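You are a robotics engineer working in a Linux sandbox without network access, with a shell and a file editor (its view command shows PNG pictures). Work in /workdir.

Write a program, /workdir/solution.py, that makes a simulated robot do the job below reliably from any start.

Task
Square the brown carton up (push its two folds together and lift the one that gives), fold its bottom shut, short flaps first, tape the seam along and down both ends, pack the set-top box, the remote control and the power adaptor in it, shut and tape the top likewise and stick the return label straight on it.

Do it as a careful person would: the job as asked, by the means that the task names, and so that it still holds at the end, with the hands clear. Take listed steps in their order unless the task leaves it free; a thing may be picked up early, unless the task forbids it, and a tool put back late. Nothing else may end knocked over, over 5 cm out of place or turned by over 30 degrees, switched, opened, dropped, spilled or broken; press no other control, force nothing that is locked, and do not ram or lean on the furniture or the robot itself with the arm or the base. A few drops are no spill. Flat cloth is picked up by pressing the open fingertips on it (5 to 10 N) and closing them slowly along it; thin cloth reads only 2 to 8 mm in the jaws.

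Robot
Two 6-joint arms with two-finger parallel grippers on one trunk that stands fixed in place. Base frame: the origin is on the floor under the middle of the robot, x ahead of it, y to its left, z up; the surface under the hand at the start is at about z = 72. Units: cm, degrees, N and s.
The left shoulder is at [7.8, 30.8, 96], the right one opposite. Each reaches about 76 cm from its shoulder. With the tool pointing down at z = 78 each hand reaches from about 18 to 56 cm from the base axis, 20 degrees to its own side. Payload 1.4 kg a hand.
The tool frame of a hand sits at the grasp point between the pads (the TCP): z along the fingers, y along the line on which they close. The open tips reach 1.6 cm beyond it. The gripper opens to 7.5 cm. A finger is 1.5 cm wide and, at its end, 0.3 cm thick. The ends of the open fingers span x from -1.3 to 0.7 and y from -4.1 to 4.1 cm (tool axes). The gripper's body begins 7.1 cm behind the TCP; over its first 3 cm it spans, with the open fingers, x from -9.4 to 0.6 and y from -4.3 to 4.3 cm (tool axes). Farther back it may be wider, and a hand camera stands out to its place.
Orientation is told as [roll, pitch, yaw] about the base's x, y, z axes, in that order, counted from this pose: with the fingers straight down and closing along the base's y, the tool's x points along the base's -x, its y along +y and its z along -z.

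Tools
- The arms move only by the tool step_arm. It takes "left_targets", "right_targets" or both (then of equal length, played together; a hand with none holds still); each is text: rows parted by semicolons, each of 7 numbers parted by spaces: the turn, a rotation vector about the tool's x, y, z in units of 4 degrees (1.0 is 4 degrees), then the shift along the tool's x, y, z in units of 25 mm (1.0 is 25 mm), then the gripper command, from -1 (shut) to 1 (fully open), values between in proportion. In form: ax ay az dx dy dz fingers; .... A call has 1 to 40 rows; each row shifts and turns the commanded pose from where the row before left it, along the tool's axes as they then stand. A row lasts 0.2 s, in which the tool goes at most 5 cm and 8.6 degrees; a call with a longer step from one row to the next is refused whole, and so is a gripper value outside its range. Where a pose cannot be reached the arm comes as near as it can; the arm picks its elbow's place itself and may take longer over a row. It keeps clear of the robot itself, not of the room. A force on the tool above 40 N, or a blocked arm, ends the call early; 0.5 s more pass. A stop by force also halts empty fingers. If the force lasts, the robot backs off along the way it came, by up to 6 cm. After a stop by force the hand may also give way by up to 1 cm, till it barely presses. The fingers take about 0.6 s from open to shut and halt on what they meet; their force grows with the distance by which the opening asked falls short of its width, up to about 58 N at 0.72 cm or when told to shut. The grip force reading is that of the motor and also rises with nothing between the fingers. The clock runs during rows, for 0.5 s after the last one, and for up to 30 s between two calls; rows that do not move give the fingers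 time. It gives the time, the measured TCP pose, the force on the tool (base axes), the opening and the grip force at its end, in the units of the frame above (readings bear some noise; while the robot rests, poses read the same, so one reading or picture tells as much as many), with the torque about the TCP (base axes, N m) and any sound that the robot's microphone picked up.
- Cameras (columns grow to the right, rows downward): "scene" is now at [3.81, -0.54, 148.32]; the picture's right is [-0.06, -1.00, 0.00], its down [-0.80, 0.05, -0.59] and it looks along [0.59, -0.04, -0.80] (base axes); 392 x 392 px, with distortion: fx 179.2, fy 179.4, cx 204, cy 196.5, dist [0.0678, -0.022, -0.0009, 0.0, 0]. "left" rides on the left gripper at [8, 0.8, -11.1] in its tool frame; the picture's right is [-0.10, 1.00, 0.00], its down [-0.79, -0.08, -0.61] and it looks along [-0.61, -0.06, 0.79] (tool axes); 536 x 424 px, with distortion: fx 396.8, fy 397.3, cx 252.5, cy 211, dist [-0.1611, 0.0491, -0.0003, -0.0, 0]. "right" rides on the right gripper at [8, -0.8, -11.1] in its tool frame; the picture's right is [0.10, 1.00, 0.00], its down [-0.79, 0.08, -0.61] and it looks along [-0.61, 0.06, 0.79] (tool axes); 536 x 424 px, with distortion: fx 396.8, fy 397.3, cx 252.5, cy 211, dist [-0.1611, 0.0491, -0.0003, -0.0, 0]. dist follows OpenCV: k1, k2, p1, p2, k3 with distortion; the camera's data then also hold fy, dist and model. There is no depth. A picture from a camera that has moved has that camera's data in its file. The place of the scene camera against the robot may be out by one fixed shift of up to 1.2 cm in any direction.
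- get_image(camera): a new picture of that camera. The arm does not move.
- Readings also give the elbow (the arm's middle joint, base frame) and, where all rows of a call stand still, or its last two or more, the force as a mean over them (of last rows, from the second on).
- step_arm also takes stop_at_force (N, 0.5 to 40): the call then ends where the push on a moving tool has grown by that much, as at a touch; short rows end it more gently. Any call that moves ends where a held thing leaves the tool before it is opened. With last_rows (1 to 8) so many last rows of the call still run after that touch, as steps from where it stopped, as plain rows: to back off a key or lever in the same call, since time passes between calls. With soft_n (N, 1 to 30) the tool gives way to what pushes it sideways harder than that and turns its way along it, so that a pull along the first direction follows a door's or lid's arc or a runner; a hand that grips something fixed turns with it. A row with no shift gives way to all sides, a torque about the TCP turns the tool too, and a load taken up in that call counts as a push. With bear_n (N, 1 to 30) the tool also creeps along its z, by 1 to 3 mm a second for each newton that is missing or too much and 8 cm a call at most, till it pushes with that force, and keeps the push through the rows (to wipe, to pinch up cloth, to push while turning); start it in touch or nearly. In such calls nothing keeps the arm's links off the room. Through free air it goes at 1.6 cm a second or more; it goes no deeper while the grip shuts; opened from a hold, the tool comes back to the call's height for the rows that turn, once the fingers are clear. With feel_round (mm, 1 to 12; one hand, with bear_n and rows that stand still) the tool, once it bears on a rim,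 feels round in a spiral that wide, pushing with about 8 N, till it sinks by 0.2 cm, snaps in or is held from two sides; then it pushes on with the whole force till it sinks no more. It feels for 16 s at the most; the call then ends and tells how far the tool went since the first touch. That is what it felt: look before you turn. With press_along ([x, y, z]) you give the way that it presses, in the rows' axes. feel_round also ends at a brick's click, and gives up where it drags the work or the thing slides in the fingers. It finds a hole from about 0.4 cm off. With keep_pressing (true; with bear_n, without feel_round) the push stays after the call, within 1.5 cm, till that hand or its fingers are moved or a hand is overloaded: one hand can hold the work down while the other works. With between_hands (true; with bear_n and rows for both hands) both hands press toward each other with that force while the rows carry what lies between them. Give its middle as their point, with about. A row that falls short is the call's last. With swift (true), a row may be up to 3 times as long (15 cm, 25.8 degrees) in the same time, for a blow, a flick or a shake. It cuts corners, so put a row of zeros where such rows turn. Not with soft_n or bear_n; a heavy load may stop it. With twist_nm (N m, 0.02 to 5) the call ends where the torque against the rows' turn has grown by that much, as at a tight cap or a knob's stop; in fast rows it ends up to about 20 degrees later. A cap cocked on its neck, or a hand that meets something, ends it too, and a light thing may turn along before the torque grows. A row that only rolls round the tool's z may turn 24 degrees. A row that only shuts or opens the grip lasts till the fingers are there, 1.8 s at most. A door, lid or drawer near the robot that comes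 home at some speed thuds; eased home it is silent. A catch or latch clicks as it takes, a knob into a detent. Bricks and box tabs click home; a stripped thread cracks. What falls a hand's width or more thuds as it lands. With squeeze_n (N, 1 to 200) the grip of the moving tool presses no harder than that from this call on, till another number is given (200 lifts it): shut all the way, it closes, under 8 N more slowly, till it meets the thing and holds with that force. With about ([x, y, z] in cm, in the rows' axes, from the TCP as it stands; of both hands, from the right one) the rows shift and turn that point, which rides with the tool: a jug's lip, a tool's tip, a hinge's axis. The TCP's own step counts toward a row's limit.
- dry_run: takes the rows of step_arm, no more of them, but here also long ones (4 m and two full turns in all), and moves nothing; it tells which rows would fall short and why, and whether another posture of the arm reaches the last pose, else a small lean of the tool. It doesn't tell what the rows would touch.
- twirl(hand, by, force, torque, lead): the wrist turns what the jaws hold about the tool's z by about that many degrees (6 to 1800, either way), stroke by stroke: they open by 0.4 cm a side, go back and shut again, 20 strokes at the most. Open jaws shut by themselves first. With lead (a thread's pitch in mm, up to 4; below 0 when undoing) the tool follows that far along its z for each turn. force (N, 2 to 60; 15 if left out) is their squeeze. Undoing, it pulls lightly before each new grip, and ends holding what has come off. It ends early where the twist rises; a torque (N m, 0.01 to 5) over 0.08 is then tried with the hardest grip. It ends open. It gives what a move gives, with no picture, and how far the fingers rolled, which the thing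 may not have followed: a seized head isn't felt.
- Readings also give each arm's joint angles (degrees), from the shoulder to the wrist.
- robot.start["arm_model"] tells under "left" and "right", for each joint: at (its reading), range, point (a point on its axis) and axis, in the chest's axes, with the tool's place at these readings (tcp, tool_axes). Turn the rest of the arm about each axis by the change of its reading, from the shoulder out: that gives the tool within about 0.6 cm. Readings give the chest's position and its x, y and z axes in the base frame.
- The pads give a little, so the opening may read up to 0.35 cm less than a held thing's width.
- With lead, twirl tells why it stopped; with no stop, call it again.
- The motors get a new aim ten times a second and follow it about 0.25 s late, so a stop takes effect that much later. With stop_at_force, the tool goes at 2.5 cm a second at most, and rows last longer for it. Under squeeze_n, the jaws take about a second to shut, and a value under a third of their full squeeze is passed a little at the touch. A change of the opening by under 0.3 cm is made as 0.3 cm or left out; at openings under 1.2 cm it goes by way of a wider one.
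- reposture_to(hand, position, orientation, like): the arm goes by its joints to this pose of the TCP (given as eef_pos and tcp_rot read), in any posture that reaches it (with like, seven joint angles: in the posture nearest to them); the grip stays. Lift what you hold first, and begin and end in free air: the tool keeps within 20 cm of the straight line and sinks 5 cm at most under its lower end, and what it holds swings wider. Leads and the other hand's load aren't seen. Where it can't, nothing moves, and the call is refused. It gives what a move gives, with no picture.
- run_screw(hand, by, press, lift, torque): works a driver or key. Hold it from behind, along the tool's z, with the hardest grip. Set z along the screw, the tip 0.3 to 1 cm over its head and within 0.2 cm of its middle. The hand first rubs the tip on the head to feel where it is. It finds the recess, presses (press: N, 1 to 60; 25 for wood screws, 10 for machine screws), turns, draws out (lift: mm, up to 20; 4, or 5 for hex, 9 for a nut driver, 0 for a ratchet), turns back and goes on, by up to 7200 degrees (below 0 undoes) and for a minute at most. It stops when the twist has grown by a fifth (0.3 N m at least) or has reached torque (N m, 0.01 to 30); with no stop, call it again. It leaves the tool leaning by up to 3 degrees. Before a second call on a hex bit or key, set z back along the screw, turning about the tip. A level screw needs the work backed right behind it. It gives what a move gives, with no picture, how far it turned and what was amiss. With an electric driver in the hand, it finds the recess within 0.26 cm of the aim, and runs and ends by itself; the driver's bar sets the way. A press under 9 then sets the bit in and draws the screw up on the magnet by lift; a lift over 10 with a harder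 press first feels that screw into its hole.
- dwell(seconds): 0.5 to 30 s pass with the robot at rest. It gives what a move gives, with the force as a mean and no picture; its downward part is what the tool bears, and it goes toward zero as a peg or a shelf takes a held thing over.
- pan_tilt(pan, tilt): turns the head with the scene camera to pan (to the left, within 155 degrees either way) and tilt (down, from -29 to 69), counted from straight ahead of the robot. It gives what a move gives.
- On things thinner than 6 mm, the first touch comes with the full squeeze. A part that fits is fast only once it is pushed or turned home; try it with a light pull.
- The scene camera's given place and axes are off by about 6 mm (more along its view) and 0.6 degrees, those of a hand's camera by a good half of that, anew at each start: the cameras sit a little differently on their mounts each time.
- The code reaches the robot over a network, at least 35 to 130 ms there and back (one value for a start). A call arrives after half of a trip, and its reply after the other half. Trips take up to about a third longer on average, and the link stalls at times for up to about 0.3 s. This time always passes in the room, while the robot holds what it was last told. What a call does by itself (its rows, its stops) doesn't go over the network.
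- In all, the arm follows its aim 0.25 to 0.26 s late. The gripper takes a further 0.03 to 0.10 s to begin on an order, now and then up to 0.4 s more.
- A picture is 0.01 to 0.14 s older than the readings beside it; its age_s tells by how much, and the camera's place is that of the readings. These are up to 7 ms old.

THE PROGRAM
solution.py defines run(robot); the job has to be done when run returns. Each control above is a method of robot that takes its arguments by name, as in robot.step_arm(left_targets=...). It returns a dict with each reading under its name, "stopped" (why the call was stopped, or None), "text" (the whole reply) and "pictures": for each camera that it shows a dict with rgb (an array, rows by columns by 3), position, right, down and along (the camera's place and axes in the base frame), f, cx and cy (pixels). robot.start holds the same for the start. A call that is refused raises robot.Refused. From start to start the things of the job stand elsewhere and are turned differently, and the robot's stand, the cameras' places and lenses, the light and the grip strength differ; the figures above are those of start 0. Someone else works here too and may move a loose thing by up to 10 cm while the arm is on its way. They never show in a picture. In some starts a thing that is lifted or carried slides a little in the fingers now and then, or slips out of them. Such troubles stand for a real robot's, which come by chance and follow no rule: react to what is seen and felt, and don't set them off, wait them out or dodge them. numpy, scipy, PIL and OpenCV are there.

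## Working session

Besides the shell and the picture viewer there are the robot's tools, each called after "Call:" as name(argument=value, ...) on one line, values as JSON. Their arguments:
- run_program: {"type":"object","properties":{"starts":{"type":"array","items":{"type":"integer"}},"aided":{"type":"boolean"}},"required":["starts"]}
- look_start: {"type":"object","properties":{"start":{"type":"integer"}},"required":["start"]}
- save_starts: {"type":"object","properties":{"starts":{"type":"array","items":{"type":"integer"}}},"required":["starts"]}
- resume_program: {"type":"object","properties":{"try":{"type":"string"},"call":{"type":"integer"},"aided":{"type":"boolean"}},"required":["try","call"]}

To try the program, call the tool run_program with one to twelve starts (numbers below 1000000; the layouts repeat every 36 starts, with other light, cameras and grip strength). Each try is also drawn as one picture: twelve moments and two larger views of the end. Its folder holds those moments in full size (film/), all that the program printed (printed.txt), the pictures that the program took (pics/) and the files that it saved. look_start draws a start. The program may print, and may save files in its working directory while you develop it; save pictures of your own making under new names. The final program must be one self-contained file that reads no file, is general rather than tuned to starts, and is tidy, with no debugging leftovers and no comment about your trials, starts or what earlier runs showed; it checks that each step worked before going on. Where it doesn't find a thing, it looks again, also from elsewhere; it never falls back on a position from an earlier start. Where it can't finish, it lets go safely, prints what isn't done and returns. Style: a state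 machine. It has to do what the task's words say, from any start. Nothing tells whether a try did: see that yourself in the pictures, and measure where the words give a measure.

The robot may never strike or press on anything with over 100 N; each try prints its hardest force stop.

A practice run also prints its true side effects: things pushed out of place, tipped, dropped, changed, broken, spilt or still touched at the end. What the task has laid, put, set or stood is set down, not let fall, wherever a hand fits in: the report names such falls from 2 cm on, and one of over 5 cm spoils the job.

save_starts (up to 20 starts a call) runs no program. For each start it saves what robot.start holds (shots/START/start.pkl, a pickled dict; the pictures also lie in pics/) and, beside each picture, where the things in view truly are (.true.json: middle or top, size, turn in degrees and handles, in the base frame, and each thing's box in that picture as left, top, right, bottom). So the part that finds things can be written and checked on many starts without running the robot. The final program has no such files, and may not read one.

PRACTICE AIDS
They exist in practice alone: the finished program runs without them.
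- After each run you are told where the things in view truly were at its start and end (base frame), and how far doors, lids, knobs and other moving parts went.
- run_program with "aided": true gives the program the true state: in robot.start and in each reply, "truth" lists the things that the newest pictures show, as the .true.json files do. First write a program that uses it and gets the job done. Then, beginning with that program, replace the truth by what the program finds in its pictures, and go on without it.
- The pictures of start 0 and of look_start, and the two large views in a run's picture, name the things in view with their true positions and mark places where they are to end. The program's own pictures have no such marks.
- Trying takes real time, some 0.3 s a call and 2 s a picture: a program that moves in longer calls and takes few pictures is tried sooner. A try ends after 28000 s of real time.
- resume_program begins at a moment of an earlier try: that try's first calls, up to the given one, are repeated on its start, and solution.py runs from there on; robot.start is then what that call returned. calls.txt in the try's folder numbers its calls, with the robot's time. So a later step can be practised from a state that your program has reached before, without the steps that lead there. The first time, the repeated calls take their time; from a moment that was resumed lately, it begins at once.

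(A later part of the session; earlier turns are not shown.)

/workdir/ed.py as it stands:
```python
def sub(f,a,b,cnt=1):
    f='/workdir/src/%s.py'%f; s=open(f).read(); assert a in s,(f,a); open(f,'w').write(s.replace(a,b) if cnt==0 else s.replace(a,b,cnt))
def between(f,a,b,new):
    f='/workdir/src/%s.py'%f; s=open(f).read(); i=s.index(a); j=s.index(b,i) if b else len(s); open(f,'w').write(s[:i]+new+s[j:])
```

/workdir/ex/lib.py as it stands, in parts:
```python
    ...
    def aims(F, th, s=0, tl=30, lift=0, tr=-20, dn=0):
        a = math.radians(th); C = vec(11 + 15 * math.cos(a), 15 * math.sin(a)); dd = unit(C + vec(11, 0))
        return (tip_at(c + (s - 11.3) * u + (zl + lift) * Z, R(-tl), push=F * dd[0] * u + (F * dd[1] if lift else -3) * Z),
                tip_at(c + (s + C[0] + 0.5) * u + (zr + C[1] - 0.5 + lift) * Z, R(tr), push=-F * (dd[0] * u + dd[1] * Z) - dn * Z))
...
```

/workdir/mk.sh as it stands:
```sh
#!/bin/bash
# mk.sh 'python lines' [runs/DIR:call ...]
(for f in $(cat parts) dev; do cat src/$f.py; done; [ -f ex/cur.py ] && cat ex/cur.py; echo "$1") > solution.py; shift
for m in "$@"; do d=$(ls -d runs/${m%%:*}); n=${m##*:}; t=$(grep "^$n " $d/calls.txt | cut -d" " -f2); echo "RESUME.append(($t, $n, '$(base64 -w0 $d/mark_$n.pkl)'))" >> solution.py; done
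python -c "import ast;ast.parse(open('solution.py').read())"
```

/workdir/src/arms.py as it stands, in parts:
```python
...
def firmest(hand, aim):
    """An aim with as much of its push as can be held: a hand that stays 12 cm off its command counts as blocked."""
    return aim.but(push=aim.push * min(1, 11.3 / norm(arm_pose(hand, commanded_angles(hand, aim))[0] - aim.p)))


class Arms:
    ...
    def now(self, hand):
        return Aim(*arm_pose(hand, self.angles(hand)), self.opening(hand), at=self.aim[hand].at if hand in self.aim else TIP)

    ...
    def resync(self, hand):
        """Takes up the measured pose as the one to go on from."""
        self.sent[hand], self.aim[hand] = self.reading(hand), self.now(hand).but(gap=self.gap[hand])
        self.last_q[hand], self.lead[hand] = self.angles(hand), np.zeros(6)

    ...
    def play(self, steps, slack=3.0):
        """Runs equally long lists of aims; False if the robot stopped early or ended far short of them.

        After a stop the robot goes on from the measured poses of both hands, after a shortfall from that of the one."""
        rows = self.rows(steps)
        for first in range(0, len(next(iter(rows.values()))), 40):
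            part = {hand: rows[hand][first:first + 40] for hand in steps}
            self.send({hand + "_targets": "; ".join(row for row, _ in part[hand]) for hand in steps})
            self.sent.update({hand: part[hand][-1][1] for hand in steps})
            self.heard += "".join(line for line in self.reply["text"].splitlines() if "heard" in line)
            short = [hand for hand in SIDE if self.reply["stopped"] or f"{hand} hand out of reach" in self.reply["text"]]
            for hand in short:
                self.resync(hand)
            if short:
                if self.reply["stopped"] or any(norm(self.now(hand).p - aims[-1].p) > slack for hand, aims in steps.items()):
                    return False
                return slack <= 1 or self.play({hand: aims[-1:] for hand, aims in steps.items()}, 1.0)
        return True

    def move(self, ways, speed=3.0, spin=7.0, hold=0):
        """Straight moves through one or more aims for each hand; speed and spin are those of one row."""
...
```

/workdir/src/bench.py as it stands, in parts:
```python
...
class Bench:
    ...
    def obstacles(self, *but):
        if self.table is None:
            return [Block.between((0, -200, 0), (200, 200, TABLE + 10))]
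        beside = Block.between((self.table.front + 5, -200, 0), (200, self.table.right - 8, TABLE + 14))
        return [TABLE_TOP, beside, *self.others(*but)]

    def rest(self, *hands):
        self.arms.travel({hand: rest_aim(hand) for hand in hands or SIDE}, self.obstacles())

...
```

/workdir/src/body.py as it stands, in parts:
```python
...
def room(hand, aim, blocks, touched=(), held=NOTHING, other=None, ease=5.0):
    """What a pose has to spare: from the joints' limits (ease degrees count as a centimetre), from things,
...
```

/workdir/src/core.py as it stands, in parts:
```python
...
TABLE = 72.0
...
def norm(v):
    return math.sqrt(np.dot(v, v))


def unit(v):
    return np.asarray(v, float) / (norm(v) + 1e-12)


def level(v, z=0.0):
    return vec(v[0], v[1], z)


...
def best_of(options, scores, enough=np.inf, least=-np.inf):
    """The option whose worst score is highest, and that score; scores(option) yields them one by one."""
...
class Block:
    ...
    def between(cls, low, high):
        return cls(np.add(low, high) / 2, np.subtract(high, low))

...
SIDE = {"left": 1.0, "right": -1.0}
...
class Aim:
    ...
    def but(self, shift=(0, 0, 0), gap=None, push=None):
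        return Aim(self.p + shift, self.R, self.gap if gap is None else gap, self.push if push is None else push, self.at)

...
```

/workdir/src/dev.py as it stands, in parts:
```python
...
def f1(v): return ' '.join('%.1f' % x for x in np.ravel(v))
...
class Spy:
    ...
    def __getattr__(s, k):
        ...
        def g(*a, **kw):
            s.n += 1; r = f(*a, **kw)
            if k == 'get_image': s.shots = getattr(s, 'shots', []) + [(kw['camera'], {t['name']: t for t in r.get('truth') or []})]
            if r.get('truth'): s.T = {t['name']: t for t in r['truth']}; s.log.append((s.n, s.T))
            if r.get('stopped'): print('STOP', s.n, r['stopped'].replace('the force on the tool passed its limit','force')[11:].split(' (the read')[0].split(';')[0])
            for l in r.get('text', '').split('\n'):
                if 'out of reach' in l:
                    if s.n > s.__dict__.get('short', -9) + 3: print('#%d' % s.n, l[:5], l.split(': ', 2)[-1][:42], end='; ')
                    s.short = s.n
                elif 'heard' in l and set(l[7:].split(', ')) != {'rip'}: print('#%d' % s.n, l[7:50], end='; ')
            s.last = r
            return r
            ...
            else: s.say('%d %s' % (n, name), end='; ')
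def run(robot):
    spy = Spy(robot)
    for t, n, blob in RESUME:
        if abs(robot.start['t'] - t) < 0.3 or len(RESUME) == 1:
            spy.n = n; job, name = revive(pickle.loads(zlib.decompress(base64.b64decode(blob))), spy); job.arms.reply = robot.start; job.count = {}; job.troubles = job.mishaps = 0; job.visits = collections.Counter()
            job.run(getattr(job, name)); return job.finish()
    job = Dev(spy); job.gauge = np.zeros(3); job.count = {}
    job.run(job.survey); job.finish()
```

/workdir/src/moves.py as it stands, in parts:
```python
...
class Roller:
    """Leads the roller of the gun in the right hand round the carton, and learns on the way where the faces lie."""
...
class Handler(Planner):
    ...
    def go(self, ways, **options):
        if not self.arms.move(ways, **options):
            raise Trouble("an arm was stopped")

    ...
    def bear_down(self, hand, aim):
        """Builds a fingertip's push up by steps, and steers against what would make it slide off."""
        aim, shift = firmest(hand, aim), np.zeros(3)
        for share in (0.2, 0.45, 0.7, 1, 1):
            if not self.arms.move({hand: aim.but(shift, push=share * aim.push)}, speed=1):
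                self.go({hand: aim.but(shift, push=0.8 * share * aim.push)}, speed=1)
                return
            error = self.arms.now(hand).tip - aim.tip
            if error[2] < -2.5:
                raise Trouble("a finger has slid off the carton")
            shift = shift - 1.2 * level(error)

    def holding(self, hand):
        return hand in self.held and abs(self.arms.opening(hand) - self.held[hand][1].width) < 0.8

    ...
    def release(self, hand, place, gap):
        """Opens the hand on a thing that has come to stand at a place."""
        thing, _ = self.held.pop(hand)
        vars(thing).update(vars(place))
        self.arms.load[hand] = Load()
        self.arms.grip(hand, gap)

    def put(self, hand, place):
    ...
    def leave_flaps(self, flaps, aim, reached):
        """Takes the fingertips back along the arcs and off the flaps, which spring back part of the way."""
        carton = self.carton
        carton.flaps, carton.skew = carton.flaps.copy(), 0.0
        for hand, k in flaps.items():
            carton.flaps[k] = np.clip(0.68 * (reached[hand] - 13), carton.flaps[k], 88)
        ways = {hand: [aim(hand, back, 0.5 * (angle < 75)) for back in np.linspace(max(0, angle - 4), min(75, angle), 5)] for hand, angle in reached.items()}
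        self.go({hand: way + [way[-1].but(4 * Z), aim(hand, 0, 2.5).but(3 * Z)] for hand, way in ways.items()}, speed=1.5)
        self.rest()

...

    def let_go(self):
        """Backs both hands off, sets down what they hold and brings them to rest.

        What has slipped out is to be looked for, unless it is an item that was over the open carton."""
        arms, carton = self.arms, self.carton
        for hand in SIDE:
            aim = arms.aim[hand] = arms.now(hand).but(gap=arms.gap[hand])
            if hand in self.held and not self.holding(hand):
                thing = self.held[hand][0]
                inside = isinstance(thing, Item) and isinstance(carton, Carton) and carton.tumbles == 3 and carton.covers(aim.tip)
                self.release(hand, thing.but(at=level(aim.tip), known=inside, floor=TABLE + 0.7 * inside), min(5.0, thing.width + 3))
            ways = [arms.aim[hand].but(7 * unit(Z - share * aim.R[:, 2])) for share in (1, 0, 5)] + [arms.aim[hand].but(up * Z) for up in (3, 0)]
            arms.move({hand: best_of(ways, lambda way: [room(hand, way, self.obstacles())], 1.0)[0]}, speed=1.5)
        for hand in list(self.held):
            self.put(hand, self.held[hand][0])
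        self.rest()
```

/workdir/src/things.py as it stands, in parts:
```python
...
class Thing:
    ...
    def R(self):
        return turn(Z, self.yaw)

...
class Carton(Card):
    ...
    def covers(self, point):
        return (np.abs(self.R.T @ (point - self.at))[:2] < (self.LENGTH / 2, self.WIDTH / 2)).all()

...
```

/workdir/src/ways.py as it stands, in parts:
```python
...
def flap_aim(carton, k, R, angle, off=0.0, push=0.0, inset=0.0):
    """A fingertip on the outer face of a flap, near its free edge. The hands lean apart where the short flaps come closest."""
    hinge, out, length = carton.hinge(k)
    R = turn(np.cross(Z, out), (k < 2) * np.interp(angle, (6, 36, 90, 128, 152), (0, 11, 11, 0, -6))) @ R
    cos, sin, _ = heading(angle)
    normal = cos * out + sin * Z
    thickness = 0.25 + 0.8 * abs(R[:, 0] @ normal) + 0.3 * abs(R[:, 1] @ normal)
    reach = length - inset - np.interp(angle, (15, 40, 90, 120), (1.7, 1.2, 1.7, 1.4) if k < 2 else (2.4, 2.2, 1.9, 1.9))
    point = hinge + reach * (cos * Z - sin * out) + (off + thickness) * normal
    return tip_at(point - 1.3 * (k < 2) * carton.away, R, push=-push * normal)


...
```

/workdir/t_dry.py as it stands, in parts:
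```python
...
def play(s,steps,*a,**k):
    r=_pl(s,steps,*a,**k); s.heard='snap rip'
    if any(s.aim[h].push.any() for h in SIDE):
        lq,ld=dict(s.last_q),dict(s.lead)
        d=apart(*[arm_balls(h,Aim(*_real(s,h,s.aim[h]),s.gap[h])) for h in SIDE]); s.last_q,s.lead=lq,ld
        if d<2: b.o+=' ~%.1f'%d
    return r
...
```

View /workdir/runs/161_start33/film.png

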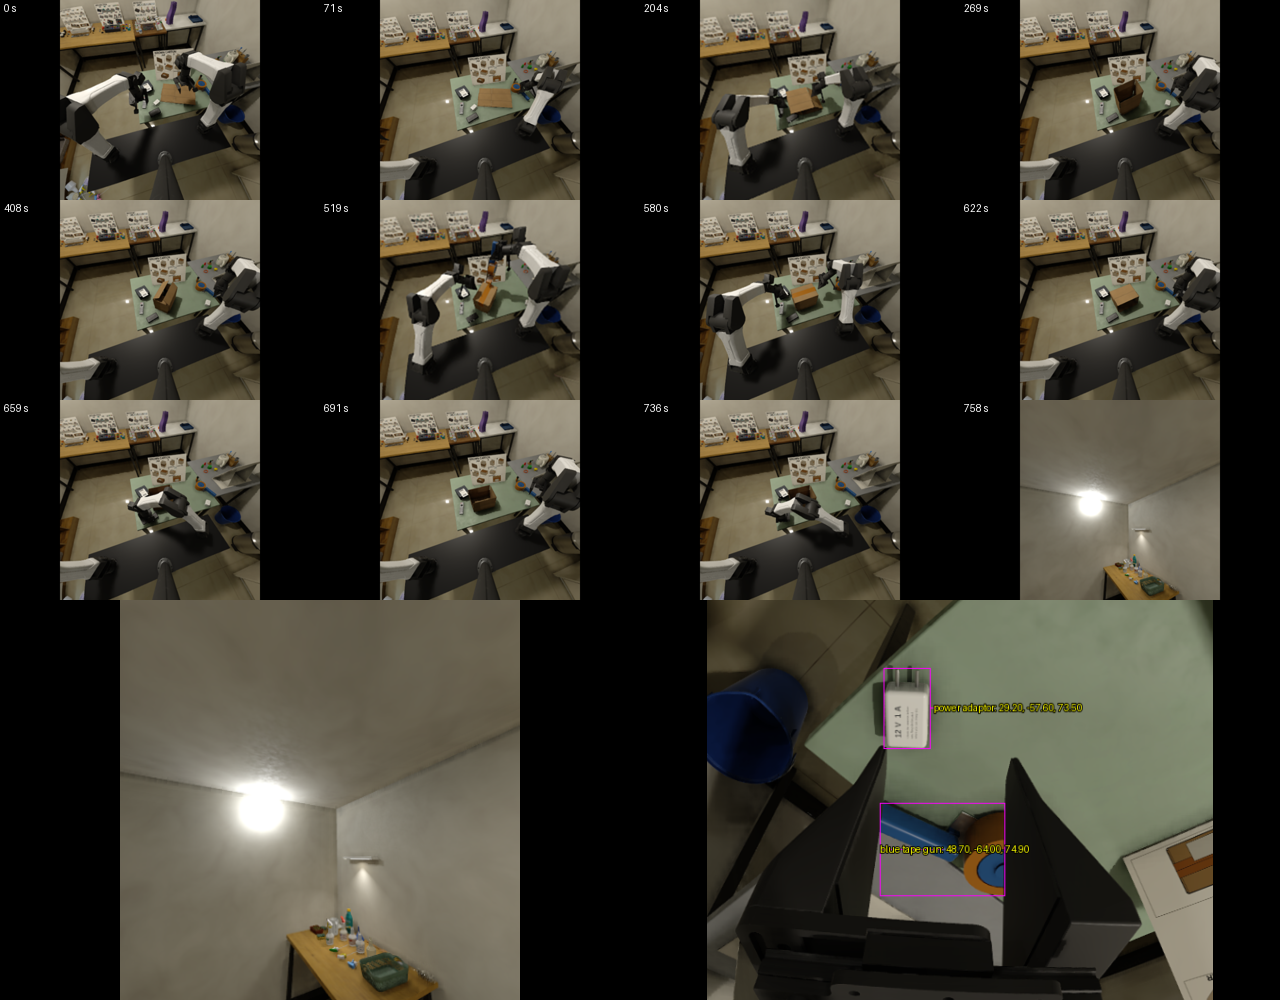

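```bash
cd /workdir && cat > /tmp/e.py <<'E'
from ed import *
between('moves','    def let_go(self):',None,'''    def back_off(self, hand):
        """Draws a hand back or up, whichever gives it more room; tells whether it is clear then."""
        arms = self.arms
        aim = arms.aim[hand] = arms.now(hand).but(gap=arms.gap[hand])
        ways = [aim.but(7 * unit(Z - share * aim.R[:, 2])) for share in (1, 0, 5)] + [aim.but(up * Z) for up in (3, 0)]
        way, spare = best_of(ways, lambda way: [room(hand, way, self.obstacles())], 1.0)
        return arms.move({hand: way}, speed=1.5) and spare > 0

    def let_go(self):
        """Backs both hands off, sets down what they hold and brings them to rest.

        What has slipped out is to be looked for, unless it is an item that was over the open carton."""
        arms, carton, caught = self.arms, self.carton, list(SIDE)
        for hand, (thing, _) in list(self.held.items()):
            if not self.holding(hand):
                tip = arms.now(hand).tip
                inside = isinstance(thing, Item) and isinstance(carton, Carton) and carton.tumbles == 3 and bool(carton.covers(tip))
                self.release(hand, thing.but(at=level(tip), known=inside, floor=TABLE + 0.7 * inside), min(5.0, thing.width + 3))
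        for _ in range(3):
            caught = [hand for hand in caught if not self.back_off(hand)]
        for hand in list(self.held):
            self.put(hand, self.held[hand][0])
        self.rest()
''')
sub('moves','''        aim, shift = firmest(hand, aim), np.zeros(3)
        for share in (0.2, 0.45, 0.7, 1, 1):
            if not self.arms.move({hand: aim.but(shift, push=share * aim.push)}, speed=1):
                self.go({hand: aim.but(shift, push=0.8 * share * aim.push)}, speed=1)
                return
''','''        aim, shift = firmest(hand, aim), np.zeros(3)
        for share in (0.2, 0.45, 0.7, 1, 1):
            self.go({hand: aim.but(shift, push=share * aim.push)}, speed=1)
''')
sub('moves','np.linspace(max(0, angle - 4), min(75, angle), 5)]','np.linspace(angle, min(75, angle), 5)[1:]]')
sub('ways','(0, 11, 11, 0, -6)','(0, 11, 11, 7, -6)')
sub('arms','min(1, 11.3 / norm','min(1, 10.6 / norm')
sub('arms','''        After a stop the robot goes on from the measured poses of both hands, after a shortfall from that of the one."""''','''        After a stop the robot goes on from the measured poses of both hands, after a shortfall from that of the one.
        It may take a firm push for a block; hands that are at their aims then push again, less firmly."""''')
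sub('arms','''            short = [hand for hand in SIDE if self.reply["stopped"] or f"{hand} hand out of reach" in self.reply["text"]]
            for hand in short:
                self.resync(hand)
            if short:
                if self.reply["stopped"] or any(norm(self.now(hand).p - aims[-1].p) > slack for hand, aims in steps.items()):
                    return False
                return slack <= 1 or self.play({hand: aims[-1:] for hand, aims in steps.items()}, 1.0)
''','''            stop = self.reply["stopped"] or ""
            short = [hand for hand in SIDE if stop or f"{hand} hand out of reach" in self.reply["text"]]
            for hand in short:
                self.resync(hand)
            if short:
                ends = {hand: aims[-1].but(push=(0.75 if stop else 1) * aims[-1].push) for hand, aims in steps.items()}
                if stop and "blocked" not in stop or any(norm(self.now(hand).p - aim.p) > slack for hand, aim in ends.items()):
                    return False
                return slack < 3 or self.play({hand: [aim] * 3 for hand, aim in ends.items()}, 2.5 if stop else 1.0)
''')
sub('dev','''def run(robot):''','''_bear, _roll = Roller.bear, Roller.roll
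def bear(s, *rows):
    b = s.shift; h = _bear(s, *rows); print('b%.1f' % ((b - s.shift) @ unit(s.arms.aim['right'].push)), end=' '); return h
def roll(s, *rows):
    try: return _roll(s, *rows)
    except Trouble:
        a = s.arms; c = s.carton; F = np.array([c.along, c.away, Z]); print('ROLL aim', f1(F @ (a.aim['right'].point - c.centre)), 'now', f1(F @ (a.now('right').point - c.centre)), 'shift', f1(F @ s.shift), 'push', f1(F @ a.aim['right'].push), end=' '); raise
Roller.bear, Roller.roll = bear, roll
def run(robot):''')
sub('dev',"""print('STOP', s.n, r['stopped'].replace(""","""print('STOP', s.n, 'F', f1(r['left_force']), '/', f1(r['right_force']), r['stopped'].replace(""")
E
python - < /tmp/e.py && ./mk.sh "MOST_TROUBLES=6" && sed -n '/^class Aim/,/^def tip_at/p' src/core.py
```

```text
class Aim:
    """A pose for the TCP, the opening of the jaws, and the push to give at a point of the tool."""

    def __init__(self, p, R, gap=None, push=(0, 0, 0), at=TIP):
        self.p, self.R, self.gap = np.asarray(p, float), R, gap
        self.push, self.at = np.asarray(push, float), np.asarray(at, float)

    @property
    def tip(self):
        return self.p + self.R @ TIP

    @property
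    def point(self):
        return self.p + self.R @ self.at

    def but(self, shift=(0, 0, 0), gap=None, push=None):
        return Aim(self.p + shift, self.R, self.gap if gap is None else gap, self.push if push is None else push, self.at)

    def slack(self, shift=(0, 0, 0), gap=None):
        return self.but(shift, gap, (0, 0, 0))

    def towards(self, other, share):
        R = self.R @ from_rotvec(share * rotvec(self.R.T @ other.R))
        p = (1 - share) * (self.p + self.R @ other.at) + share * other.point - R @ other.at
        return Aim(p, R, other.gap, (1 - share) * self.push + share * other.push, other.at)


def tip_at(point, R, gap=0.0, push=(0, 0, 0)):
```

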